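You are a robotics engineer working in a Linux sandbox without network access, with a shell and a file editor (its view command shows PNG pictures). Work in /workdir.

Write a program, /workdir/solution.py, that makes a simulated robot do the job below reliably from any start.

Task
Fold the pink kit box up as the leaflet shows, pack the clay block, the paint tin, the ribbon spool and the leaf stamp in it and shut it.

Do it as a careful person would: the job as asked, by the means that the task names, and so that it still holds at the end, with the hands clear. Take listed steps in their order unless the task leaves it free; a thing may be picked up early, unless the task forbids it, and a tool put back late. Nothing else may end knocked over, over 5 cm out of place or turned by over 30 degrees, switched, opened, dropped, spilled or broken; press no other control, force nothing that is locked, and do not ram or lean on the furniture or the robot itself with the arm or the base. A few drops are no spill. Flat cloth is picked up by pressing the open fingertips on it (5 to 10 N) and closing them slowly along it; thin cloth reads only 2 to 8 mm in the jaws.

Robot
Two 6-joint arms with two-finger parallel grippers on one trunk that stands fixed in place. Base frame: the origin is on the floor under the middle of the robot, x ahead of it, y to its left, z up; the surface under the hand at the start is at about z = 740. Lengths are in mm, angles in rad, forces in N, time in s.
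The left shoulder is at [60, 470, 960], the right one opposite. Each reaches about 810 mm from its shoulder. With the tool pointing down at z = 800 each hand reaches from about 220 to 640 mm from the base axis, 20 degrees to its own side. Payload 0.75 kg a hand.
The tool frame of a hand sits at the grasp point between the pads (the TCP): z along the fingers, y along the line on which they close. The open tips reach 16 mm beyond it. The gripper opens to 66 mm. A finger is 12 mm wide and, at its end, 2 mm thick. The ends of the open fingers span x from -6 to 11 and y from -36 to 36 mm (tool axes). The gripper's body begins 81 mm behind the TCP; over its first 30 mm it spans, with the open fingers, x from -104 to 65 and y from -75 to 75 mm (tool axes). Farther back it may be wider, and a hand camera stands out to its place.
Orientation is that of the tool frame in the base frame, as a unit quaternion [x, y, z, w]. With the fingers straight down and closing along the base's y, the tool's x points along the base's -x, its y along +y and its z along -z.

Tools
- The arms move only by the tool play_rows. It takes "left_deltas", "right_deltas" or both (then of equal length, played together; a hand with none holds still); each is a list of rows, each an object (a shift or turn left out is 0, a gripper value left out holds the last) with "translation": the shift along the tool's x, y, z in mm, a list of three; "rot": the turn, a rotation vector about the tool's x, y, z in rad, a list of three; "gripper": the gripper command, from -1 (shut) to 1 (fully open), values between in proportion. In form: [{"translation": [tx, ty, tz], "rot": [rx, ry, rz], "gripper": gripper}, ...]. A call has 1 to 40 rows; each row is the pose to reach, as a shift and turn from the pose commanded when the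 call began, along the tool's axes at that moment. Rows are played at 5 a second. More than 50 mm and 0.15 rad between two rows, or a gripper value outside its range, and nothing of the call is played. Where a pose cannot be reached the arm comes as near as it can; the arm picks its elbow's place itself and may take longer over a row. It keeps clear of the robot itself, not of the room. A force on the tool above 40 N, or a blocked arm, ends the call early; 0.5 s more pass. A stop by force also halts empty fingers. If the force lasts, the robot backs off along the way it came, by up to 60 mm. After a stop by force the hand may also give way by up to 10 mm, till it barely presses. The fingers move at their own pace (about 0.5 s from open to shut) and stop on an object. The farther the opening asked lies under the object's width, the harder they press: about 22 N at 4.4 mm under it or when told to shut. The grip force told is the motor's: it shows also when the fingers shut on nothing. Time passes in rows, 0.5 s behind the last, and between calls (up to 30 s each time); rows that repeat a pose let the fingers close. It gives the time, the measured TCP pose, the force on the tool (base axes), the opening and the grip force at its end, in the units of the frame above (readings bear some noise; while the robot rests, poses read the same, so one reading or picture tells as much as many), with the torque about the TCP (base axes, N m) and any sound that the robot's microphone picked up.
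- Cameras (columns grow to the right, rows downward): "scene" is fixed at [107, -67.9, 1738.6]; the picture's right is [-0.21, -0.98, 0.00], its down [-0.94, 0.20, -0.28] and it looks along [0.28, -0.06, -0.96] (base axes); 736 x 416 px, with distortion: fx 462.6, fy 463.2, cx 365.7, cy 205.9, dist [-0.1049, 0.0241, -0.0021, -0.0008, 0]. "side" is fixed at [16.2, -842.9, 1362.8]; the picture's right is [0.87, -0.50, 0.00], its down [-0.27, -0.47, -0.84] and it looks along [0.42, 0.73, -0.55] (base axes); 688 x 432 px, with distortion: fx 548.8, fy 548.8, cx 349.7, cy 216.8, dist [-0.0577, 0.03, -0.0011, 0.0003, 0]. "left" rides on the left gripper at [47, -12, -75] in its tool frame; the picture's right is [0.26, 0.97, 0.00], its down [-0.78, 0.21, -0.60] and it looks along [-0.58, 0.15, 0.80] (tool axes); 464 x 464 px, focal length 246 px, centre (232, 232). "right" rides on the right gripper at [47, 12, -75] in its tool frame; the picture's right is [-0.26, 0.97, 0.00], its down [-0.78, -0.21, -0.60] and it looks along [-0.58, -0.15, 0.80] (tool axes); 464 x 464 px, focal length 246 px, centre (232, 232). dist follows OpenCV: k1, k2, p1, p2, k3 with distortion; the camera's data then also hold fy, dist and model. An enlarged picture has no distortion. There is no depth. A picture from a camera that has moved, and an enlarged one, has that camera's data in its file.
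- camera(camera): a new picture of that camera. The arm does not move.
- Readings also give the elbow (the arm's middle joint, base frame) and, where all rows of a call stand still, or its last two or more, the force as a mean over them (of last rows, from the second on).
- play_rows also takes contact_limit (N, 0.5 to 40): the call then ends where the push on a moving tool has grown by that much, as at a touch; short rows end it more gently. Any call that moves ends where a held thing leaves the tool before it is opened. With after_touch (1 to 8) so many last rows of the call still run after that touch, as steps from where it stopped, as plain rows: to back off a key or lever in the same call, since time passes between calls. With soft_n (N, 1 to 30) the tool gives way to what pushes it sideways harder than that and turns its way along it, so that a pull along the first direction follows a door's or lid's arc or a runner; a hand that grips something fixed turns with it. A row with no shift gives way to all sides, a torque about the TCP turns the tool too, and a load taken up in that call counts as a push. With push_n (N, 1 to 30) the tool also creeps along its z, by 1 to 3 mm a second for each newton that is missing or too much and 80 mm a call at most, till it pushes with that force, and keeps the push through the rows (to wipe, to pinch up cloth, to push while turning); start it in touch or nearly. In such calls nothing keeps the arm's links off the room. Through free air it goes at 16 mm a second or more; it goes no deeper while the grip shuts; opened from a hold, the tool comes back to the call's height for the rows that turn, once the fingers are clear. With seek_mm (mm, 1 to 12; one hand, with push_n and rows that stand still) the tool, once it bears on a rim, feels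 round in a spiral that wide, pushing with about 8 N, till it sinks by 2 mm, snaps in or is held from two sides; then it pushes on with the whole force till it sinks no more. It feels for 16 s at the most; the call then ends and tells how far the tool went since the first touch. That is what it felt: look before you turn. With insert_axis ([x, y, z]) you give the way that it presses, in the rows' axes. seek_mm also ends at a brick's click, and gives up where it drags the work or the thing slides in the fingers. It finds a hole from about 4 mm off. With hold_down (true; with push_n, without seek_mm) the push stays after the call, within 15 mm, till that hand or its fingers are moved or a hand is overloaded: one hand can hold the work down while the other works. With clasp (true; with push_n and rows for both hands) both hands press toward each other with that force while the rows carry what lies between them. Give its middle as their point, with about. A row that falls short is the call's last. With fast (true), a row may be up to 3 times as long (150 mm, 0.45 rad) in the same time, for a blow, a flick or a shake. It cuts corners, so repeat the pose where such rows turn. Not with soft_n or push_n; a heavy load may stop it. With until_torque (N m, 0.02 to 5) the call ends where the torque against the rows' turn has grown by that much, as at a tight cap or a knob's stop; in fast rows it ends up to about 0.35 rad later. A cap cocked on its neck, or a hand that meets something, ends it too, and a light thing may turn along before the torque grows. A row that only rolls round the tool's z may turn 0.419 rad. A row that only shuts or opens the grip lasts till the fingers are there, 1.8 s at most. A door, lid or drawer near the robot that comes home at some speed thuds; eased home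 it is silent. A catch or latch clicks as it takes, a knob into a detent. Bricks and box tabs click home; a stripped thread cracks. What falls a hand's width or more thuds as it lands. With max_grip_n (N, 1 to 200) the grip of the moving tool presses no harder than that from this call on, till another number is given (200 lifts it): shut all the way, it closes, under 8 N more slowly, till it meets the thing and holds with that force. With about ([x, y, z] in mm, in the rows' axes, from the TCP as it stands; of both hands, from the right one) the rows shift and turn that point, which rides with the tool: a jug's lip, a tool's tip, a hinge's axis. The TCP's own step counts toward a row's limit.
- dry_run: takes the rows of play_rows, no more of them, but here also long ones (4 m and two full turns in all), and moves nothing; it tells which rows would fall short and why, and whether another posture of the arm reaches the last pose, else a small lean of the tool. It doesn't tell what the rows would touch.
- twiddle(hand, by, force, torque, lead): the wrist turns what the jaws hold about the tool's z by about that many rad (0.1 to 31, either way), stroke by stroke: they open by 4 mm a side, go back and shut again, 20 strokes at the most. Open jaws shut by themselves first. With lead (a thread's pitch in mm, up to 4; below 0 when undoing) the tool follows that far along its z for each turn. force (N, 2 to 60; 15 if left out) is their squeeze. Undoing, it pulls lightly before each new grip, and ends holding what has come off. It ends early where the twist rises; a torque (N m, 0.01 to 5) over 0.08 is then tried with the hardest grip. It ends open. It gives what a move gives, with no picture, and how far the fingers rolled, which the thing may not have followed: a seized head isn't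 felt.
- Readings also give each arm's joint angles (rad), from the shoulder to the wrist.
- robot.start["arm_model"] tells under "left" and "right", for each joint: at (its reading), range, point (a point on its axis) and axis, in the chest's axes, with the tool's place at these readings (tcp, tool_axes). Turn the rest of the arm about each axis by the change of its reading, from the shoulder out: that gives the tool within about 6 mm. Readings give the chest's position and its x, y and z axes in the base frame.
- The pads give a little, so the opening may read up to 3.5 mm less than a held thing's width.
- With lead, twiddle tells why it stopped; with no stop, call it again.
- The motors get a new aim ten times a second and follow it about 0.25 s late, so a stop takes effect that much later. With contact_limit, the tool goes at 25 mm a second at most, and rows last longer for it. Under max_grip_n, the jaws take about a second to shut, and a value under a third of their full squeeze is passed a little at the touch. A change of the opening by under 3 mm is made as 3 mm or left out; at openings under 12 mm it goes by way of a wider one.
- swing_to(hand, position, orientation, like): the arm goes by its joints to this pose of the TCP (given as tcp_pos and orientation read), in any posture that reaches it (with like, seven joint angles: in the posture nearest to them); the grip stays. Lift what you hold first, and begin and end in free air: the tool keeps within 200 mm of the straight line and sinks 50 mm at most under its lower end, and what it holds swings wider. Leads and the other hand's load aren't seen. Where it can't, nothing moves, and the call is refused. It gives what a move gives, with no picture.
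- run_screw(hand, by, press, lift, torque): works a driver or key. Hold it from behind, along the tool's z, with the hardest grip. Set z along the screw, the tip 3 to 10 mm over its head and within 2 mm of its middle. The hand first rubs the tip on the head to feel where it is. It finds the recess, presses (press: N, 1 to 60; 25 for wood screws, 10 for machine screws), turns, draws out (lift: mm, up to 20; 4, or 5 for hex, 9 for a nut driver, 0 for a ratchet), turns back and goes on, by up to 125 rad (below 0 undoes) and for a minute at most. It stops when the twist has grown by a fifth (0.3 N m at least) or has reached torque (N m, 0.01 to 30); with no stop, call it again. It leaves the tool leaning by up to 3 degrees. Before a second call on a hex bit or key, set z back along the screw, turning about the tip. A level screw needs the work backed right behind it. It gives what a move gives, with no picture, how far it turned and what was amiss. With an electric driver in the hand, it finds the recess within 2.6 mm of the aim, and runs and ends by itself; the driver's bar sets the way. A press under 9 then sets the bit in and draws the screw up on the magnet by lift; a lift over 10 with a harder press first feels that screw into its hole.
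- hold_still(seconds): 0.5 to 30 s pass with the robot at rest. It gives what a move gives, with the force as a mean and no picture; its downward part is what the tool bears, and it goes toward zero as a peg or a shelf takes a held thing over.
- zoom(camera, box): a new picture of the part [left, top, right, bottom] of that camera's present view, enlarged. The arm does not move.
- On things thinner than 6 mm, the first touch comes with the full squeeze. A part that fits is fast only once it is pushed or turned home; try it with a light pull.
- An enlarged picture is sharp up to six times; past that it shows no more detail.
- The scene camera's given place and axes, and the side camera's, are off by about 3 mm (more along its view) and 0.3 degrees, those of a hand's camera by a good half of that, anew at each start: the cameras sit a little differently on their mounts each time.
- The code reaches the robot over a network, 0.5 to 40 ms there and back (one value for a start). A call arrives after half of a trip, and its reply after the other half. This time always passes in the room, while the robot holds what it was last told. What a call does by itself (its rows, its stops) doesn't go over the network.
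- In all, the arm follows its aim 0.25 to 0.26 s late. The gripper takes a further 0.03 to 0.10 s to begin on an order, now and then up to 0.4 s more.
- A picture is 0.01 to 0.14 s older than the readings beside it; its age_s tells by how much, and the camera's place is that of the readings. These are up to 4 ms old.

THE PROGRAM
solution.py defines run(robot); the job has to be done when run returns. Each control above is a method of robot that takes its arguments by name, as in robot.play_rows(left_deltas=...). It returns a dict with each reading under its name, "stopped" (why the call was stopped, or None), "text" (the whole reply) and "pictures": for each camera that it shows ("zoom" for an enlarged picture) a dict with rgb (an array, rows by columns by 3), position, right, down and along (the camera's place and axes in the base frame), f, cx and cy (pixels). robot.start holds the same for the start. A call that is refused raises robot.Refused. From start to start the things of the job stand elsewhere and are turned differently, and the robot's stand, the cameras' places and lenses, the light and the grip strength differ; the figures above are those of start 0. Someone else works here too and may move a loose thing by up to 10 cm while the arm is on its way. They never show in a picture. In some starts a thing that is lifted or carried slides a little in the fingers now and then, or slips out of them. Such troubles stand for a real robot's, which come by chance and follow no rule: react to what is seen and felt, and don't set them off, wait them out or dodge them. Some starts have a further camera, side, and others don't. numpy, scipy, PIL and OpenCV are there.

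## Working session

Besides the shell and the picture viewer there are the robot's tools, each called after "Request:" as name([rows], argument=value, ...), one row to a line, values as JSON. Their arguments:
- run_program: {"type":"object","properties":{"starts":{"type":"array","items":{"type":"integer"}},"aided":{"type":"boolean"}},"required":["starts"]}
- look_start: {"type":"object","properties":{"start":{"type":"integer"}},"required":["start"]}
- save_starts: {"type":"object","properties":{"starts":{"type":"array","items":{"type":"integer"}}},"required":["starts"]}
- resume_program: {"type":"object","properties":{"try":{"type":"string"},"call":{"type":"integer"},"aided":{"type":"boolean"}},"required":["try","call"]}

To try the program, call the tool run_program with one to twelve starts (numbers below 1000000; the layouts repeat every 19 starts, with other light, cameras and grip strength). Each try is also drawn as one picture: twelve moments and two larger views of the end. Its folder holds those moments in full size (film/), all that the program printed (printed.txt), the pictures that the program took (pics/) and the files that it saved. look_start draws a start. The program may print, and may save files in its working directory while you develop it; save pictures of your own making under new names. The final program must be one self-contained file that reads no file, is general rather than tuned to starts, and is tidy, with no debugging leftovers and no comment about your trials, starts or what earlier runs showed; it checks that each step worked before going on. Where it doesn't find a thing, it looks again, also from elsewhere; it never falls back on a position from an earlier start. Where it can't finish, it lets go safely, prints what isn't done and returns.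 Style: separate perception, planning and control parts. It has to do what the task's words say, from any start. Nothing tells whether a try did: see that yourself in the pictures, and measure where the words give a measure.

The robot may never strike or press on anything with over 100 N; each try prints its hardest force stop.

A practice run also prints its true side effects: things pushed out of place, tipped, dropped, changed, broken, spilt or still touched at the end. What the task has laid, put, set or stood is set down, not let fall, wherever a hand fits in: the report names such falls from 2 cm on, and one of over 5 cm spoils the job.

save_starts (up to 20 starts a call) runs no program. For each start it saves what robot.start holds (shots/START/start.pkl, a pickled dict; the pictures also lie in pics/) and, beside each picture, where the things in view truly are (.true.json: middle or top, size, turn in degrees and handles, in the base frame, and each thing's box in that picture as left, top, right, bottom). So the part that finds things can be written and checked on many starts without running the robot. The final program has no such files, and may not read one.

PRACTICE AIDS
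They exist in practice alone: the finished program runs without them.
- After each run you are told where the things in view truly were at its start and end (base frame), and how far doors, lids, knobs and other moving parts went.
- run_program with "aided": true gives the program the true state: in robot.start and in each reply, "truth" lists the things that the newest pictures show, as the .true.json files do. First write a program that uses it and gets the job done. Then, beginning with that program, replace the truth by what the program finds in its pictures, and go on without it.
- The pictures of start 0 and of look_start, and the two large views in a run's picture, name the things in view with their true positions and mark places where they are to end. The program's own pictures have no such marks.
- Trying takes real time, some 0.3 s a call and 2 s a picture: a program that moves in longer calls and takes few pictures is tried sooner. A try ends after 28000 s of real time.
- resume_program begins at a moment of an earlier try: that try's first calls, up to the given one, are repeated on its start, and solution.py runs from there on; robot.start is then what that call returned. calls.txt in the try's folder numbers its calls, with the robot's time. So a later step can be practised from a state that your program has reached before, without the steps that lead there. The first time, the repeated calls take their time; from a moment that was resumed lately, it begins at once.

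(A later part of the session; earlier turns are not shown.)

```bash
cd /workdir && cat src/5_planning.py
```

```text
# ======================================================================== planning

HOME = {"left": Way(np.array([330.0, 290.0, 910.0]), tool_axes(heading(90)), OPEN),
        "right": Way(np.array([260.0, -380.0, 980.0]), tool_axes(heading(90)), OPEN)}
FINGERS = 2 * len(FINGER_BALLS)
BEST_SCORE = 24

# One way of doing a step: ways(subject) gives the hand's path for the box or thing as last seen.
Stroke = namedtuple("Stroke", "hand ways cost")
Plan = namedtuple("Plan", "score stroke spheres")


class Room:
    """What a hand must keep clear of. Its fingers may come up to what is touchable."""

    def __init__(self, solid, touchable=NOTHING):
        far = [[0.0, 0.0, 0.0]]
        self.for_fingers = cKDTree(np.vstack([solid, far]))
        self.for_body = cKDTree(np.vstack([solid, touchable, far]))

    def headroom(self, tips):
        """How far a thing that is held at these points stays above what lies below it."""
        points = self.for_body.data
        below = np.where(cdist(tips[:, :2], points[:, :2]) < 42, points[:, 2], TABLE_Z)
        return np.min(tips[:, 2] - below.max(1)) - 14

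    def clearance(self, centres, radii):
        """How far the spheres of some postures stay outside the margins, at the least."""
        fingers, body = centres[:, :FINGERS], centres[:, FINGERS:]
        chest = np.maximum(centres[..., 0] - CHEST, centres[..., 2] - 860)
        return min(np.min(np.minimum(chest - 15, WALL - 8 - centres @ ALONG) - radii),
                   np.min(self.for_fingers.query(fingers)[0] - radii[:, :FINGERS]),
                   np.min(np.minimum(self.for_body.query(body)[0], body[..., 2] - TABLE_Z) - radii[:, FINGERS:]) - 6)


def standing(cloud):
    return cloud[cloud[:, 2] > TABLE_Z + 7]


def apart(one, other):
    """How far two arms' spheres stay outside their margin."""
    (a, a_radii), (b, b_radii) = one, other
    return np.min(cdist(a.reshape(-1, 3), b.reshape(-1, 3)) - a_radii.reshape(-1, 1) - b_radii.ravel()) - 15


def feasible(arms, strokes, subject, room):
    """The strokes that can be reached and keep clear, best first."""
    plans = []
    for stroke in strokes:
        ways = stroke.ways(subject)
        ways = ways[:-1:1 + len(ways) // 14] + ways[-1:]
        if not all(comfortable(inverse(stroke.hand, way.tip - way.R @ TIP, way.R)) for way in ways):
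            continue
        try:
            rows = [Row(arms[stroke.hand].joints(way.tip, way.R), way.gap, NO_FORCE) for way in ways]
        except Trouble:
            continue
        q = np.array([row.q for row in rows])
        slack = min(np.min(q - JOINT_LOW), np.min(JOINT_HIGH - q))
        spheres = arms[stroke.hand].spheres(rows)
        clearance = room.clearance(*spheres)
        if slack > 0 and clearance > 0:
            plans.append(Plan(min(clearance, 12) + 40 * min(slack, 0.3) - stroke.cost, stroke, spheres))
    return sorted(plans, key=lambda plan: -plan.score)


def best(plans):
    if not plans:
        raise NoRoom("no hand finds room for this step")
    return plans[0].stroke


def best_pair(firsts, seconds):
    """The best two plans, for different hands, that keep clear of each other."""
    pair, best_score = None, -np.inf
    for first, second in itertools.product(firsts[:30], seconds):
        if first.stroke.hand != second.stroke.hand and first.score + second.score + 15 > best_score:
            gap = apart(first.spheres, second.spheres)
            score = first.score + second.score + min(gap, 30) / 2
            if gap > 0 and score > best_score:
                pair, best_score = (first.stroke, second.stroke), score
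    if pair is None:
        raise NoRoom("the two hands find no room for this step")
    return pair


def detours(*postures):
    """Random postures near and between these, each with a height to which the hand first rises."""
    chance = np.random.default_rng(0)
    for spread in np.linspace(0.08, 0.4, 200):
        q = chance.dirichlet([0.4] * len(postures)) @ postures + chance.normal(0, spread, 6)
        if comfortable(q):
            yield [q], chance.choice((0, 30, 60))


def route(arm, goal, room, other, laden=False):
    """Rows that take a hand to a goal through free air, or None."""
    start, others = arm.goal._replace(push=NO_FORCE), other.spheres([other.aim])

    def least(rows):
        spheres = arm.spheres(rows)
        lowest = np.min(spheres[0][..., 2] - spheres[1]) - TABLE_Z
        tips = spheres[0][:, [0, FINGERS // 2]].mean(1)
        return min(room.clearance(*spheres), apart(spheres, others), room.headroom(tips) if laden else lowest - 10)

    last = Row(arm.joints(goal.tip, goal.R), goal.gap, NO_FORCE)
    needed = min(5, least([arm.aim]) - 1, least([last]) - 1)
    home = arm.joints(HOME[arm.hand].tip, HOME[arm.hand].R)
    for stops, rise in itertools.chain(itertools.product(([], [home]), (0, 15, 30, 50, 80, 120)), detours(arm.aim.q, last.q, home)):
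        top = max(min(start.tip[2], goal.tip[2]) + rise, 0)
        try:
            up, down = (way._replace(tip=way.tip + max(top - way.tip[2], 0) * UP) for way in (start, goal))
            rows, descent = arm.line([up]), arm.line([goal], down)
            for q in stops + [arm.joints(down.tip, down.R)]:
                rows += arm.sweep(rows[-1].q, q, goal.gap)
        except Trouble:
            continue
        if least(rows + descent) >= needed:
            return rows + descent
    return None


# ---- strokes on the box. A crease that was bent by some angle springs back about half way.

HOLD_FORCE, SLIDE_FORCE, EDGE_FORCE, PLANT_FORCE = 21.0, 17.0, 14.0, 6.0
SETTING_TIME = 25  # s for which a crease is held, so that it sets and springs back less
LIFTED_REST, BACK_REST = 14, 24  # where the back wall comes to rest under the lid's weight, once lifted and once upright
LEANS = (0, 10, -10, 20, -20, 30, -30)


def spring_back(bent):
    return 0.53 * max(bent - 7, 0)


def crease_moment(length, bent):
    """What a crease takes on its first bending, in N mm. It gives way at about 20 degrees."""
    return length * np.interp(bent, (0, 20, 30, 60, 90, 130, 175), (0, 2.4, 2.25, 1.5, 1.25, 1.9, 2.7))


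def swing(out, inward, degrees):
    return np.cos(np.radians(degrees)) * out + np.sin(np.radians(degrees)) * inward


def named(part, ways):
    return [way._replace(part=part) for way in ways]


def part_of(ways, *parts):
    return [way for way in ways if way.part in parts]


def by_pad(pad, closing, R, gap, push=NO_FORCE, step=ROW_SHIFT):
    """The way that brings the tip of the finger behind `closing` to a point."""
    jaw = R[:, 1] * np.sign(R[:, 1] @ closing)
    return Way(pad + jaw * gap / 2, R, gap, push, step)


def press_ways(box, spot, closing, pitch, lean, flip, force):
    """Shut fingers come down on a spot of the flat card and press."""
    R = tool_axes(box.R @ heading(closing), pitch, lean, flip)
    tip = box.at(*spot, CARD + 6 * abs(R[2, 0]))
    return [Way(tip + 62 * UP, R, 0), Way(tip + 8 * UP, R, 0, step=20), Way(tip, R, 0, -force * UP, 5)]


def postures(ways, hands, cost=0.0, most=45, **fixed):
    """All the ways of holding shut fingers for a stroke, tilted by no more than `most`."""
    tilts = ((0, 0), (15, 0), (30, 0), (0, 20), (0, -20), (25, 20), (25, -20), (40, 0), (36, 24), (36, -24))
    return [Stroke(hand, partial(ways, closing=closing, pitch=pitch, lean=lean, flip=flip, **fixed),
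                   cost + pitch / 10 + abs(lean) / 6)
            for hand, closing, (pitch, lean), flip in itertools.product(hands, range(0, 360, 45), tilts, (1, -1))
            if np.hypot(pitch, lean) <= most]


def presses(hands, spots, force=HOLD_FORCE):
    """All the ways of pressing on one of the spots, which are (u, v, cost)."""
    return [stroke for *spot, cost in spots for stroke in postures(press_ways, hands, cost, spot=spot, force=force)]


def holding_spots(panel, lifted, us, vs):
    """Spots on a panel to hold it against a lift and a push at the point `lifted` beyond its edge.

    A spot costs the more, the easier the panel would tip up or turn about it.
    """
    edges = np.array([PANELS[panel].outline.min(0), PANELS[panel].outline.max(0)])
    beside = (edges[0] < lifted) & (lifted < edges[1])
    leverage = {spot: np.min(np.abs(edges - spot) / np.abs(edges - lifted)) for spot in itertools.product(us, vs)}
    return [(*spot, 40 * max(0.35 - share, 0) + np.abs(np.subtract(spot, lifted)) @ beside / 6)
            for spot, share in leverage.items() if share > 0.2]


def raise_ways(box, name, size, last, along, lean, twist, flip, gap=26, dwell=0):
    """One finger gets under a flat panel and bends it over to the angle `last`.

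    The fingertip stands on the table with one corner against the card's edge. It leans so that
    this corner lifts the edge, and turns so that its other corner goes under the card.
    size is the panel's width out of the hinge, the hinge's length, and the finger's lever.
    """
    (hinge, out, up), (width, length, lever) = box.crease(name), size
    hinge, angle = hinge + along * np.cross(up, out), box.angles[name]

    def way(radial, height, pitch, lean=0.0, yaw=0.0, push=NO_FORCE, step=6, gap=OPEN):
        R = turn(up, -yaw * twist) @ tool_axes(-out, pitch, lean, flip)
        pad = hinge + (radial + 6 * abs(R[:, 0] @ out)) * out + (height - CARD / 2 + 6 * abs(R[2, 0])) * up
        return by_pad(pad, -out, R, gap, push, step)

    if angle < 45:
        edge, planted = -EDGE_FORCE * out, -PLANT_FORCE * up
        ways = [way(width + 7, 66, 4, 0, 6), way(width + 7, 8, 4, 0, 6, step=20), way(width + 6, 0, 4, 0, 6, planted),
                way(width, 0, 4, 0, 6, edge + planted, 3), way(width, 0, 4, 0, 6, edge + planted * 0.7)._replace(feel=(-out,))]
        ways += [way(width, 0, 4, lean * twist, 6, edge + planted * 0.7) for lean in (5, 10, 15)]
        ways += [way(width - pitch / 10, 0, pitch, 15 * twist, yaw, edge * 0.9 + planted * 0.7)
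                 for pitch, yaw in ((7, -1), (12, -8), (18, -8), (24, -8), (30, -8))]
        radius = min(width, 88)
        for bent in steps(4, 32 if width < 60 else 44, 4):
            radial, height = width - radius + radius * np.cos(np.radians(bent)), radius * np.sin(np.radians(bent))
            lift = max(crease_moment(length, bent * radius / width) - 11 * height, 0) / radial
            ways.append(way(radial - 3.5, height - 4, 30, 15 * twist, -8, lift * up - 11 * out))
        ways[-1] = ways[-1]._replace(folds={name: np.degrees(np.arctan2(height, radial))})
    else:
        ways = [way(width + 6, 66, 4, lean), way(width + 6, 24, 22, lean, step=20)]
    first, rest = 40, spring_back(last)
    for bent in np.r_[first, steps(first, last, 8)]:
        radius = lever + np.interp(bent, (first, 62, 110, 170), (4, 0, 0, -8))
        point = swing(out, up, bent) * radius + swing(out, up, bent - 90) * CARD / 2
        push = swing(out, up, max(bent, 62) + 90) * crease_moment(length, bent) / lever
        settled = np.interp(bent, (first, 75), (0, 1)) if angle < 45 else 1
        ways.append(way(point @ out, point @ up + CARD / 2, np.interp(bent, (first, 90), (30, 12)),
                        15 * twist + settled * (lean - 15 * twist), -8 * (1 - settled), push,
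                        gap=np.interp(bent, (first, 90, 135, 160), (OPEN, gap, gap, 0))))
    ways[-1] = ways[-1]._replace(firm=(unit(push),), dwell=dwell)
    for bent in steps(last, rest, 14):
        point = swing(out, up, bent) * np.interp(bent, (rest + 8, last), (width + 9, radius))
        ways.append(way(point @ out + 2, point @ up + 3, 10, lean, step=20, gap=ways[-1].gap))
    return ways + [way(point @ out + 2, width + 24, 10, lean, step=25, gap=ways[-1].gap)]


def ear_ways(box, name, last, along, lean, sway, flip):
    """The fingers take an ear from above, `along` from its hinge, and turn it in to the angle `last`.

    On the way their lean changes by `sway`. They end over the place where the ear was.
    """
    hinge, out, inward = box.crease(name)
    rise = np.cross(out, inward) * np.sign(np.cross(out, inward) @ UP)

    def way(bent, gap, lift=0.0, step=8):
        y = flip * swing(out, inward, bent + 90)
        z = swing(-rise, swing(out, inward, bent), lean + sway * bent / last)
        return Way(hinge + along * swing(out, inward, bent) + (lift - 9) * rise, np.column_stack([np.cross(y, z), y, z]),
                   gap, step=step)

    first, rest = box.angles[name], spring_back(last)
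    return ([way(first, 28, 55), way(first, 28, step=15), way(first, 0), way(first, 0)]
            + [way(bent, 0) for bent in np.r_[steps(first, last, 7), last, steps(last, rest, 14)]]
            + [way(rest, 26), way(rest, 26), way(rest, 26, 55, 20), way(first, 28, 55, 30)])


def flank(R, direction, depth):
    """How far shut fingers stand out from their tips in a level direction, up to `depth` above the tips."""
    length = depth / -R[2, 2]
    x, y = np.abs(direction @ R[:, :2])
    return max(6 * x + 2 * y, (6 + length / 4) * x + (2 + length * 0.37) * y - length * direction @ R[:, 2])


def tuck_ways(box, name, closing, pitch, lean, flip):
    """Shut fingers push an ear round till it lies flat against the inside of its wall."""
    hinge, out, inward = box.crease(name)
    R = tool_axes(box.R @ heading(closing), pitch, lean, flip)

    def way(bent, force=0.0, rise=0.0, step=9):
        normal = swing(out, inward, bent + 90)
        tip = hinge + 31 * swing(out, inward, bent) - (flank(R, normal, 14) + CARD / 2) * normal + (8 + rise) * UP
        return Way(tip, R, 0, force * normal, step)

    first = -18
    flat = way(178, 9)._replace(firm=(inward,))
    return ([way(first, rise=42), way(first, step=15)] + [way(bent, 3) for bent in steps(first, 170, 12)]
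            + [flat, flat] + [way(bent, step=15) for bent in steps(178, 66, 20)] + [way(66, rise=42, step=20)])


def astride(inner, outer, lean, flip):
    """The way that has one fingertip at each of two points."""
    span = inner - outer
    pitch = np.degrees(np.arcsin(unit(span)[2]))
    return Way((inner + outer) / 2, tool_axes(unit(span * [1, 1, 0]), pitch, lean, flip), np.linalg.norm(span))


def prop_ways(box, along, lean, flip):
    """One finger presses on the base while the other stands the right-hand wall upright, and lets it go again."""
    def way(height, gap, push=NO_FORCE, step=5):
        R = tool_axes(box.v, np.interp(gap, (36, OPEN), (-10, -3)), lean, flip)
        return by_pad(box.at(along, -52, CARD + height + 6 * abs(R[2, 0])), -box.v, R, gap, push, step)

    pressing = -HOLD_FORCE * UP
    return (named("down", [way(62, OPEN), way(8, OPEN, step=20), way(0, OPEN, pressing)])
            + named("in", [way(0, gap, pressing) for gap in steps(OPEN, 36, 4.5)])
            + named("out", [way(0, gap, pressing) for gap in steps(36, 52, 4.5)]))


def roll_ways(box, along, lean, flip):
    """One finger raises the front wall and rolls its top over the ears.

    The other stands the left-hand wall upright till its ear is caught, then goes round the corner and backs
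< truncated lines 304-442 >
..., 3)])
            + named("away", [last, last._replace(tip=last.tip - 50 * last.R[:, 2] + 25 * box.u, step=12)]))


def vantages(hand, points, facing):
    """Places from which a hand's camera looks down on one of the points, turned about that far."""
    def ways(_, point, R):
        return [Way(point + 120 * UP + 45 * unit(R[:, 0] * [1, 1, 0]), R, OPEN)]

    return [Stroke(hand, partial(ways, point=point, R=tool_axes(heading(90 + facing + closing), pitch, lean)),
                   (abs(pitch) + abs(lean - 10) + abs(closing)) / 8)
            for point, closing, pitch, lean in itertools.product(points, (-15, 0, 15), (0, 20, -20), (0, 20, -20))]


def towing(stroke, goal):
    """A stroke that goes on, with its last hold, till the box is at the goal."""
    def ways(box):
        return stroke.ways(box) + [stroke.ways(between(box, goal, part))[-1] for part in (0.5, 1)]

    return stroke._replace(ways=ways)


def variants(ways, alongs, leans=LEANS, hands=HANDS, **fixed):
    """All the ways of making a stroke, the later places along the hinge costing more."""
    return [Stroke(hand, partial(ways, along=along, lean=lean, flip=flip, **fixed), abs(lean) / 4 + rank)
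            for hand, (rank, along), lean, flip in itertools.product(hands, enumerate(alongs), leans, (1, -1))]


def raisings(name, alongs, **fixed):
    return [stroke for twist in (1, -1)
            for stroke in variants(raise_ways, alongs, (0, 15 * twist), name=name, twist=twist, **fixed)]


# ---- two hands on the box

# What two hands are to do together: one of the strokes, which takes the folds through the stages,
# and one of the holds. With `close`, the holding fingers may touch standing card.
Work = namedtuple("Work", "strokes holds stages close", defaults=(False,))


def pair_up(arms, work, box, obstacles):
    """The best stroke and hold for some work."""
    clouds = [box.bent(stage).cloud() for stage in [{}] + work.stages]
    upright = standing(np.vstack(clouds))
    if np.any((upright[:, 0] < CHEST + 2) & (upright[:, 2] > TABLE_Z + 20)):
        raise NoRoom("the card would meet the robot's chest")
    still = clouds[0][np.linalg.norm(clouds[-1] - clouds[0], axis=1) < 15]
    workers = feasible(arms, work.strokes, box, Room(obstacles, still))
    hands = {OTHER[plan.stroke.hand] for plan in workers[:30]}
    room = Room(obstacles, upright) if work.close else Room(np.vstack([obstacles, upright]))
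    return best_pair(workers, feasible(arms, [hold for hold in work.holds if hold.hand in hands], box, room))


def side_work(mark):
    name, sign = "side" + mark, SIGN[mark]
    u = 40 if sign > 0 else 0
    spots = holding_spots("base", (u, 134 * sign), (-40, 0, 40), (-10 * sign, -25 * sign, -38 * sign))
    return Work(raisings(name, (-u * sign,), size=(48, 177, 38), last=130, dwell=SETTING_TIME),
                presses(HANDS, spots), [{name: 78}])


def front_ear_work(mark):
    name, sign = "front ear" + mark, SIGN[mark]
    spots = [(u, -sign * v, 0) for u in (0, -30, -60) for v in (20, 50)]
    strokes = [stroke._replace(cost=stroke.cost + abs(sway) / 6) for sway in (0, -15, -30, -45)
               for stroke in variants(ear_ways, (40, 32), LEANS, name=name, last=138, sway=sway)]
    return Work(strokes, presses(HANDS, spots), [{name: 70}])


def front_work():
    spots = holding_spots("base", (140, 0), (-35, -15, 5, 25), (-40, 0, 40))
    return Work(raisings("front", (0,), size=(101.5, 173, 38), last=92, gap=OPEN), presses(HANDS, spots), [{"front": 44}])


def roll_work():
    return Work(variants(roll_ways, (-35, -28, -42), (0, 10), ["left"]),
                variants(prop_ways, (-15, -30, -45), LEANS[:5], ["right"]), [TRAY], close=True)


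def back_ear_work(mark):
    name, sign = "back ear" + mark, SIGN[mark]
    spots = [(u, -sign * v, 0) for u in (40, 10, -170, -200) for v in (20, 50)]
    return Work(postures(tuck_ways, HANDS, most=30, name=name), presses(HANDS, spots), [{name: 92}])


def wing_work(mark):
    name, sign = "wing" + mark, SIGN[mark]
    spots = holding_spots("lid", (-205, 124 * sign), (-185, -205, -225), (0, -12 * sign, -26 * sign))
    return Work(raisings(name, (-21 * sign,), size=(41.3, 160, 31), last=170), presses(HANDS, spots), [{name: 88}])


def flap_work():
    spots = [(u, v, abs(v + 20) / 8) for u in (-190, -210, -230) for v in (-40, -20, 0, 20)]
    return Work(raisings("flap", (30, 0), size=(40, 160, 30), last=150), presses(HANDS, spots), [{"flap": 76}])


def lid_work(strokes, last):
    spots = [(u, v, 0) for u in (20, 40) for v in (20, 40)]
    return Work(strokes, presses(["left"], spots), [{"back": bent} for bent in steps(0, last, 20)])


def lid_pushes(ways):
    return [stroke for closing in (0, 90) for stroke in variants(ways, (0, -25, 25), LEANS, ["right"], closing=closing)]


def shut_work():
    return Work(lid_pushes(shut_ways), variants(shoehorn_ways, (30, 0, 50), LEANS[:5], ["left"]),
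                [{"back": 90, "lid": 70}], close=True)


# ---- where the box lies for the work

TRAY = {"side+": 89, "side-": 89, "front ear+": 90, "front ear-": 90, "front": 90, "top": 86, "inner": 93}
WALLS_UP = {"side+": 72, "side-": 72, "front ear+": 70, "front ear-": 70}


class Place(namedtuple("Place", "nominal spots")):
    """The box as it arrives at a place, and the spots (u, v) beside it that the fingers need."""

    def box(self, edge):
        """The box there, but far enough from the table's edge for the spots to be on the table."""
        box = self.nominal
        shift = max([0] + [edge + 10 - box.at(*spot) @ ACROSS for spot in self.spots])
        return box.moved(*(box.origin + shift * ACROSS)[:2], box.yaw)


PLACES = SIDES_PLACE, FRONT_PLACE, BACK_PLACE, PACK_PLACE = (
    Place(box_on_table(182, 333, 45), [(0, -152), (40, 152)]),
    Place(box_on_table(224, 284, 45, WALLS_UP), [(212, 0)]),
    Place(box_on_table(398, 317, 45, TRAY), [(-205, -142), (-205, 142)]),
    Place(box_on_table(282, 295, 60, TRAY | {"back ear+": 92, "back ear-": 92, "wing+": 88, "wing-": 88, "flap": 76}), []))
NUDGES = ((0, 0, 0), (10, -10, 0), (-10, 10, 0), (0, 0, 5), (0, 0, -5), (-12, -8, 0), (12, 8, 0))
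SLIDE_SPOTS = {"left": [("front", 120, 60), ("base", 70, 70), ("base", 45, 35), ("inner", 160, 40)],
               "right": [("side-", -30, -100), ("side-", 30, -100), ("base", -50, -40), ("back", -110, -30)]}


def around(middle, box):
    """The box where the one in the middle lies, and then a little off that."""
    return [box.moved(*(middle.origin + along * ALONG + across * ACROSS)[:2], middle.yaw + twist)
            for along, across, twist in NUDGES]


def lies_at(box, goal, shift, twist):
    return np.linalg.norm(goal.origin - box.origin) < shift and abs(twist_to(box, goal)) < twist


def swept_by(box, goal, place, edge):
    """The points that the box and the fingers pass over on the way to a goal at a place, and from there on."""
    later = [p for p in itertools.dropwhile(lambda p: p is not place, PLACES)]
    stops = [box, goal] + [p.box(edge) for p in later[1:]]
    clouds = [between(start.bent(end.angles), end, part).cloud()
              for start, end in zip(stops, stops[1:]) for part in np.linspace(0, 1, 6)]
    return np.vstack(clouds + [stop.at(*spot) for stop, p in zip(stops[1:], later) for spot in p.spots])


def plan_place(arms, work, goals, obstacles):
    """The first of the goals for the box at which there is room for some work."""
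    for goal in goals:
        with contextlib.suppress(NoRoom):
            pair_up(arms, work, goal, obstacles)
            return goal
    raise NoRoom("the box finds no place with room for this step")


def dragged(paths):
    """The paths of two pressing hands, kept in step and drawing along their way."""
    shifts = {hand: ways[-1].tip - ways[0].tip for hand, ways in paths.items()}
    lengths = {hand: max(np.linalg.norm(shift), 5) for hand, shift in shifts.items()}
    count = max(lengths.values()) // 12 + 2
    return {hand: [way._replace(push=way.push + 0.35 * SLIDE_FORCE * shifts[hand] / lengths[hand],
                                step=lengths[hand] / count + 0.01) for way in ways] for hand, ways in paths.items()}


def plan_slide(arms, box, goal, room):
    """Strokes with which both hands press on the flat card and slide it to a goal."""
    flat = [name for name, (R, _) in box.frames().items() if R[2, 2] > 0.997]
    spots = {hand: [(u, v, rank) for rank, (panel, u, v) in enumerate(SLIDE_SPOTS[hand]) if panel in flat] for hand in HANDS}
    strokes = [[towing(press, goal) for press in presses([hand], spots[hand], SLIDE_FORCE)] for hand in HANDS]
    return best_pair(*(feasible(arms, one_hand, box, room) for one_hand in strokes))


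# ---- strokes on the things

HOVER, TAKING_SLACK, LEAVING_SLACK, SWEEP_MARGIN = 72.0, 22.0, 9.0, 9.0
Grip = namedtuple("Grip", "closing pitch lean flip")  # closing counts from the thing's length


def squared(thing, grip):
    """The grip once the closing jaws have turned the thing square between them."""
    return grip if thing.kind.round else grip._replace(closing=90 * round(grip.closing / 90))


def grip_width(thing, grip):
    return thing.kind.size[0 if squared(thing, grip).closing % 180 == 0 else 1]


def grip_ways(thing, grip, slack, rise):
    """Down around a thing, with the fingers `slack` wider than it."""
    R = tool_axes(heading(thing.yaw + grip.closing), *grip[1:])
    gap = min(OPEN, grip_width(thing, grip) + slack)
    tip = thing.foot + (4 + 6 * abs(R[2, 0]) + gap / 2 * abs(R[2, 1])) * UP
    return [Way(tip + rise * UP, R, gap), Way(tip + 24 * UP, R, gap, step=20), Way(tip, R, gap, step=8)]


def putting_ways(thing, grip):
    """Down with a thing till it stands."""
    *above, down = (way._replace(gap=0) for way in grip_ways(thing, grip, 0, 40 if thing.foot[2] == TABLE_Z else HOVER))
    return above + [down, down._replace(push=-2 * UP)]


def leaving_ways(thing, grip):
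    high, low, down = grip_ways(thing, grip, LEAVING_SLACK, HOVER)
    return [down] * 3 + [low._replace(step=10), high]


def grips(thing):
    closings = range(0, 360, 30) if thing.kind.round else (90, 270) if thing.kind.size[0] > 56 else range(0, 360, 90)
    skews, pitches = ((0,), (0,)) if thing.kind.round else ((0, 16, -16), (0, 8, -8))
    return [Grip(closing + skew, pitch, lean, 1)
            for closing, skew, pitch, lean in itertools.product(closings, skews, pitches, LEANS + (38, -38, 45, -45))]


def grip_cost(thing, grip):
    skew, lengthwise = grip.closing - squared(thing, grip).closing, grip_width(thing, grip) > min(thing.kind.size[:2])
    return abs(grip.lean) / 4 + abs(grip.pitch) + abs(skew) * 0.7 + 3 * lengthwise


def best_transfer(arms, thing, targets, room):
    """A stroke that takes the thing, its grip, and the target where the same grip sets it down.

    targets are pairs of the thing as it is to lie and the cost of that.
    """
    def stroke(hand, grip, slack, cost):
        return Stroke(hand, partial(grip_ways, grip=grip, slack=slack, rise=HOVER), cost)

    takes = feasible(arms, [stroke(hand, grip, TAKING_SLACK, grip_cost(thing, grip))
                            for hand in HANDS for grip in grips(thing)], thing, room)
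    choice, best_score = None, -np.inf
    for take in takes[:12]:
        grip = squared(thing, take.stroke.ways.keywords["grip"])
        for target, cost in sorted(targets, key=lambda pair: pair[1]):
            cost += abs((target.yaw - thing.yaw + 180) % 360 - 180) / 60
            if take.score + BEST_SCORE - cost > best_score + 1:
                for put in feasible(arms, [stroke(take.stroke.hand, grip, LEAVING_SLACK, cost)], target, room):
                    if take.score + put.score > best_score:
                        choice, best_score = (take.stroke, grip, target), take.score + put.score
    if choice is None:
        raise NoRoom(f"no hand can take the {thing.name} to its place")
    return choice


def plan_transfer(arms, thing, targets, box, others):
    """Like best_transfer, but by way of a stop where no hand can go straight there."""
    room = Room(np.vstack([others, standing(box.cloud())]))
    try:
        return best_transfer(arms, thing, targets, room)
    except NoRoom:
        for stop in stops(thing, box, others):
            with contextlib.suppress(NoRoom):
                first = best_transfer(arms, thing, turned(stop, 0), room)
                best_transfer(arms, first[2], targets, room)
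                return first
        raise


def turned(thing, cost):
    return [(thing._replace(yaw=thing.yaw + twist), cost) for twist in range(-180, 180, 30)]


def table_spots(spacing):
    return [on_table(along, across) for along in np.arange(20, WALL - 55, spacing)
            for across in np.arange(170, 640, spacing)]


def gaps_to(points, spots):
    return cKDTree(np.vstack([points, [[0, 0, 0]]])[:, :2]).query(np.array(spots)[:, :2])[0]


def parking_spots(thing, swept, others):
    """Places on the table, within reach, that are clear of what the box will sweep and of other things."""
    spots = table_spots(12)
    rooms = np.minimum(gaps_to(swept, spots) - SWEEP_MARGIN - 7, gaps_to(others, spots) - 12) - thing.radius
    reaches = cdist(spots, list(SHOULDER.values())).min(1)
    costs = cdist(spots, [thing.foot])[:, 0] / 25 - np.minimum(rooms, 20) / 4 + np.maximum(reaches - 620, 0) / 10
    return [target for spot, room, reach, cost in zip(spots, rooms, reaches, costs)
            if room > 0 and reach < 730 and spot[0] > CHEST + 100
            for target in turned(thing._replace(foot=spot), cost)]


def stops(thing, box, others):
    """Places on the bare table or the middle of the flat card: those nearest to both shoulders, then some near the thing."""
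    spots, card = table_spots(28), box.cloud()
    clear = gaps_to(np.vstack([others, standing(card)]), spots) > thing.radius + 25
    bare = gaps_to(card, spots) > thing.radius + 10
    on_card = np.abs(box.local(np.array(spots))[:, :2] - [40, 0]).max(1) < 55
    spots = np.array([np.r_[spot[:2], box.floor(spot)] for spot, good in zip(spots, clear & (bare | on_card))
                      if good and spot[0] > CHEST + 100]).reshape(-1, 3)
    reaches = cdist(spots, list(SHOULDER.values()))
    costs = (reaches.max(1), cdist(spots, [thing.foot])[:, 0] + 3 * np.maximum(reaches.min(1) - 690, 0))
    return [thing._replace(foot=spot) for cost in costs for spot in spots[np.argsort(cost)[:12]]]


def packing_spots(thing, box, others):
    """Places in the quarters of the tray that are still free."""
    targets = []
    for u, v, du, dv in itertools.product((-42, 28), (-38, 38), (0, -7, 7), (0, -6, 6)):
        for twist in range(0, 360, 30 if thing.kind.size[0] < 56 else 90):
            target = thing._replace(foot=box.at(u + du, v + dv, CARD), yaw=box.yaw + twist)
            room = min(box.room_left(target), gaps_to(others, target.cloud()).min() - 4)
            if room > 4:
                targets.append((target, np.hypot(du, dv) / 6 - min(room, 12) / 2))
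    return targets
```

```bash
cd /workdir && sed -n 300,445p src/5_planning.py
```

```text
def roll_ways(box, along, lean, flip):
    """One finger raises the front wall and rolls its top over the ears.

    The other stands the left-hand wall upright till its ear is caught, then goes round the corner and backs
    the front wall. Last both shut low down, and lift a little so that the tabs slide over the base.
    """
    def touch(front, top, inner, lever):
        """The point (u, z) of the inner wall at which the finger pushes, and the direction of the push."""
        out, up = np.eye(2)
        point = [91.5, CARD / 2] + 48.5 * swing(out, up, front) + 7 * swing(out, up, front + top)
        return point + lever * swing(out, up, front + top + inner), swing(out, up, front + top + inner + 90)

    def way(bends, v, span, tilt, force, backed=False):
        point, normal = touch(*bends)
        u, z = point - (3 + 4 * abs(normal[0]) * (not backed)) * normal
        pad, push = box.at(u, v, z), force * (normal[0] * box.u * (not backed) + normal[1] * UP)
        return astride(pad, pad + box.R @ span(u, z), tilt, flip)._replace(push=push, step=7, firm=EVERY_WAY)

    def at_side(bends, v, tilt, force, width=43):
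        return way(bends, v, lambda u, z: [np.clip(74 - u, -24, 10), width, np.clip(38 - z, -44, -16)], tilt, force)

    def over(bent, width, side_force):
        bends = (91, bent, inner + 8, np.interp(bent, (max(top, 40), 92), (lever, 34)))
        rolling = at_side(bends, 44, np.interp(bent, (top + 16, 90), (along, -10)), 8, width)
        return rolling._replace(push=rolling.push - side_force * box.v, firm=(box.u, UP))

    def squeeze(u, z, gap, pitch, push, firm=()):
        return Way(box.at(u, 44, z), tool_axes(-box.u, pitch, lean, flip), gap, box.R @ push, 4, firm)

    front, top, inner = (max(box.angles[name], 4) for name in ("front", "top", "inner"))
    lever, force = (np.interp(top + inner, (30, 80), ends) for ends in ((28, 10), (3, 8)))
    first, *rising = [at_side((bent, top, inner, lever), 71, along, force) for bent in np.r_[front, steps(front, 84, 10)]]
    beside = first._replace(tip=first.tip - 19 * unit(first.push), push=NO_FORCE, firm=(), step=20)
    clear = beside._replace(tip=beside.tip + 22 * box.u)
    rising = [clear._replace(tip=clear.tip + 48 * UP), clear, beside, first._replace(firm=())] + rising
    catching = [at_side((84, top, inner, lever), v, along, force) for v in steps(71, 44, 9)]
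    catching += [over(bent, 43, 4) for bent in np.r_[top + 8, steps(top + 8, 68, 14)]]
    rolled = max(inner + 10, 24)
    rolling = [over(bent, 54, 0) for bent in (68, 80, 92)]
    rolling += [way((91, 94, rolled, 36), 44, lambda u, z: [64 * np.cos(angle), 64 * np.sin(angle), -15],
                    np.interp(angle, (0, 1.3), (lean, -10)), 9) for angle in np.radians(np.linspace(75, 0, 6))]
    rolling += [way((90, 94, bent, 37), 44, lambda u, z: [93 - u, 0, (u - 93) / 4], lean, 10, True)
                for bent in (rolled + 2, max(rolled + 2, 36))]
    rolling[-1] = rolling[-1]._replace(dwell=SETTING_TIME)
    rolling += [squeeze(76, z, 37, pitch, (0, 0, -12), EVERY_WAY)
                for z, pitch in ((20, 8), (15, 4), (11, 2), (7, 0)) if z < 48 - 0.7 * rolled]
    rolling += [squeeze(80, 6, 28, 0, (0, 0, -9), (UP,)), squeeze(84, 6, 18, 0, (0, 0, -4), (box.v,))]
    return (named("raise", rising) + named("catch", catching) + named("roll", rolling)
            + named("squeeze", [squeeze(88, 6, 0, 0, (8, 0, lift)) for lift in (-3, 0, 3, 3, 3, 3)])
            + named("release", [squeeze(88, 6, gap, 0, (0, 0, -down)) for gap, down in ((0, 22), (0, 22), (0, 12), (24, 6))]))


def seat_ways(box, along, lean, flip, u=87.0):
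    """Shut fingers press on top of the rolled wall, which drives its tabs into their slots."""
    R, top = tool_axes(box.v, lean, 0, flip), box.at(u, along, 52)
    return [Way(top + 24 * UP, R, 0), Way(top + 7 * UP, R, 0, step=9, firm=(box.u,)), Way(top, R, 0, -10 * UP, 4),
            Way(top, R, 0, -22 * UP), Way(top, R, 0, -22 * UP), Way(top, R, 0), Way(top + 24 * UP, R, 0, step=12)]


def wall_grip_ways(box, along, lean, flip):
    """The fingers take the rolled front wall from above."""
    R, tip = tool_axes(box.u, 0, lean, flip), box.at(88, along, 28)
    return [Way(tip + 50 * UP, R, 34), Way(tip, R, 34, step=15), Way(tip, R, 0), Way(tip, R, 0)]


def pinch_ways(box, along, lean, flip):
    """The fingers pinch the foot of the rolled wall, which brings its tabs over their slots."""
    R = tool_axes(box.u, 0, lean, flip)
    foot = Way(box.at(87, along, 4 + 6 * abs(R[2, 0])), R, 34, step=4)
    above = foot._replace(tip=foot.tip + 72 * UP, step=20)
    return ([above, foot._replace(tip=foot.tip + 8 * UP, step=15), foot._replace(firm=EVERY_WAY)]
            + [foot._replace(gap=0)] * 4 + [foot] * 2 + [above])


def lid_lift_ways(box, along, lean, flip, last):
    """The fingers take the right-hand wing and lift the lid by it, which bends the back wall to `last`."""
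    def way(bent, gap, rise=0.0, step=14):
        R, t = box.bent({"back": bent}).frames()["lid"]
        pivot = R @ (np.array([along, -82.5, CARD / 2]) + 28 * swing(-np.eye(3)[1], UP, box.angles["wing-"])) + t
        axes = turn(box.v, lean * bent / last) @ tool_axes(box.v, 0, 0, flip)
        return Way(pivot + (8 - rise) * axes[:, 2], axes, gap, step=step)

    first = box.angles["back"]
    return ([way(first, 30, 50), way(first, 30), way(first, 0), way(first, 0)]
            + [way(bent, 0) for bent in np.r_[steps(first, last, 6), last, steps(last, LIFTED_REST, 12)]]
            + [way(LIFTED_REST, 30)] * 2 + [way(LIFTED_REST, 30, 55, 20)])


def on_lid(box, back, lid, along, lean, flip, closing, force=4.0):
    """Shut fingers push the lid's end from outside: their flank on its edge while it is low, then their tips on its face."""
    slope = back + lid
    R, t = box.bent({"back": back, "lid": lid}).frames()["lid"]
    tilt = np.interp(slope, (20, 90, 135, 180), (16, 24, 24, 20))
    axes = turn(box.v, -tilt) @ turn(box.u, lean) @ tool_axes(box.R @ heading(closing), 0, 0, flip)
    touching = max(slope, 90 - tilt + (14 if closing else 20))
    inward, outward = swing(box.u, -UP, touching), swing(box.u, -UP, touching + 90)
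    tip = R @ [-314, along, 0] + t + np.interp(slope, (20, 60), (34, 25)) * inward
    return Way(tip + np.abs(outward @ axes[:, :2]) @ [6, 2] * outward, axes, 0, -force * outward, 14)


def lid_ways(box, last, **hand):
    """Shut fingers push the lid from behind: the back wall rises, and then the lid bends over to `last`."""
    back, lid = box.angles["back"], box.angles["lid"]
    bends = [(bent, np.interp(bent, (back, 90), (lid, lid + 10))) for bent in np.r_[back, steps(back, 90, 8)]]
    ways = [on_lid(box, *bend, **hand) for bend in bends + [(90, bent) for bent in steps(lid + 10, last, 6)]]
    behind = ways[0]._replace(tip=ways[0].tip - 22 * unit(ways[0].push), push=NO_FORCE, step=20)
    return [behind._replace(tip=behind.tip + np.interp(back + lid, (30, 110), (80, 15)) * UP), behind] + ways


def back_ways(box, **hand):
    """The back wall is pushed upright by the lid, and let down again."""
    *up, upright = lid_ways(box, 12, **hand)
    down = [on_lid(box, bent, 0, force=0, **hand) for bent in steps(90, BACK_REST - 4, 10)]
    behind = down[-1]._replace(tip=down[-1].tip - 15 * box.u)
    return (up + [upright._replace(folds={"back": 90, "lid": 10})] + down
            + [behind, behind._replace(tip=behind.tip + 80 * UP, step=20)])


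def pressing_ways(box, **hand):
    """The lid, with its flap in the box, is pressed shut till its creases have set."""
    shut = on_lid(box, 90, 90, force=0, **hand)
    high, low = (shut._replace(tip=shut.tip + rise * UP, step=step) for rise, step in ((60, 25), (20, 5)))
    return [high] + named("press", [shut._replace(push=-10 * UP, step=6, dwell=SETTING_TIME), shut, low, high])


def shut_ways(box, **hand):
    """The lid is bent over till its flap hangs before the front wall, then on till it is in the box, and pressed shut."""
    return (named("over", lid_ways(box, 50, **hand)) + named("near", [on_lid(box, 90, bent, **hand) for bent in (50, 56, 61)])
            + named("in", [on_lid(box, 90, bent, **hand) for bent in steps(61, 84, 4)]) + pressing_ways(box, **hand)[1:])


def shoehorn_ways(box, along, lean, flip):
    """One finger presses on the front wall's top, and the back of the other scoops the flap into the box.

    The hand leans far out while the flap comes down past the thick part of the finger, and then stands up.
    """
    def way(tilt, force=0.0, rise=0.0, step=4):
        R = turn(box.v, tilt) @ turn(box.u, lean) @ tool_axes(box.u, 0, 0, flip)
        return by_pad(box.at(86.5, along, 53 + rise + 6 * abs(R[2, 0])), -box.u, R, 9, -force * UP, step)

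    last = way(29)
    return (named("down", [way(44, rise=30), way(44, rise=8, step=9)._replace(firm=(box.u,))])
            + named("out", [way(44, 16)]) + named("scoop", [way(tilt, 16) for tilt in steps(44, 29, 3)])
            + named("away", [last, last._replace(tip=last.tip - 50 * last.R[:, 2] + 25 * box.u, step=12)]))
```

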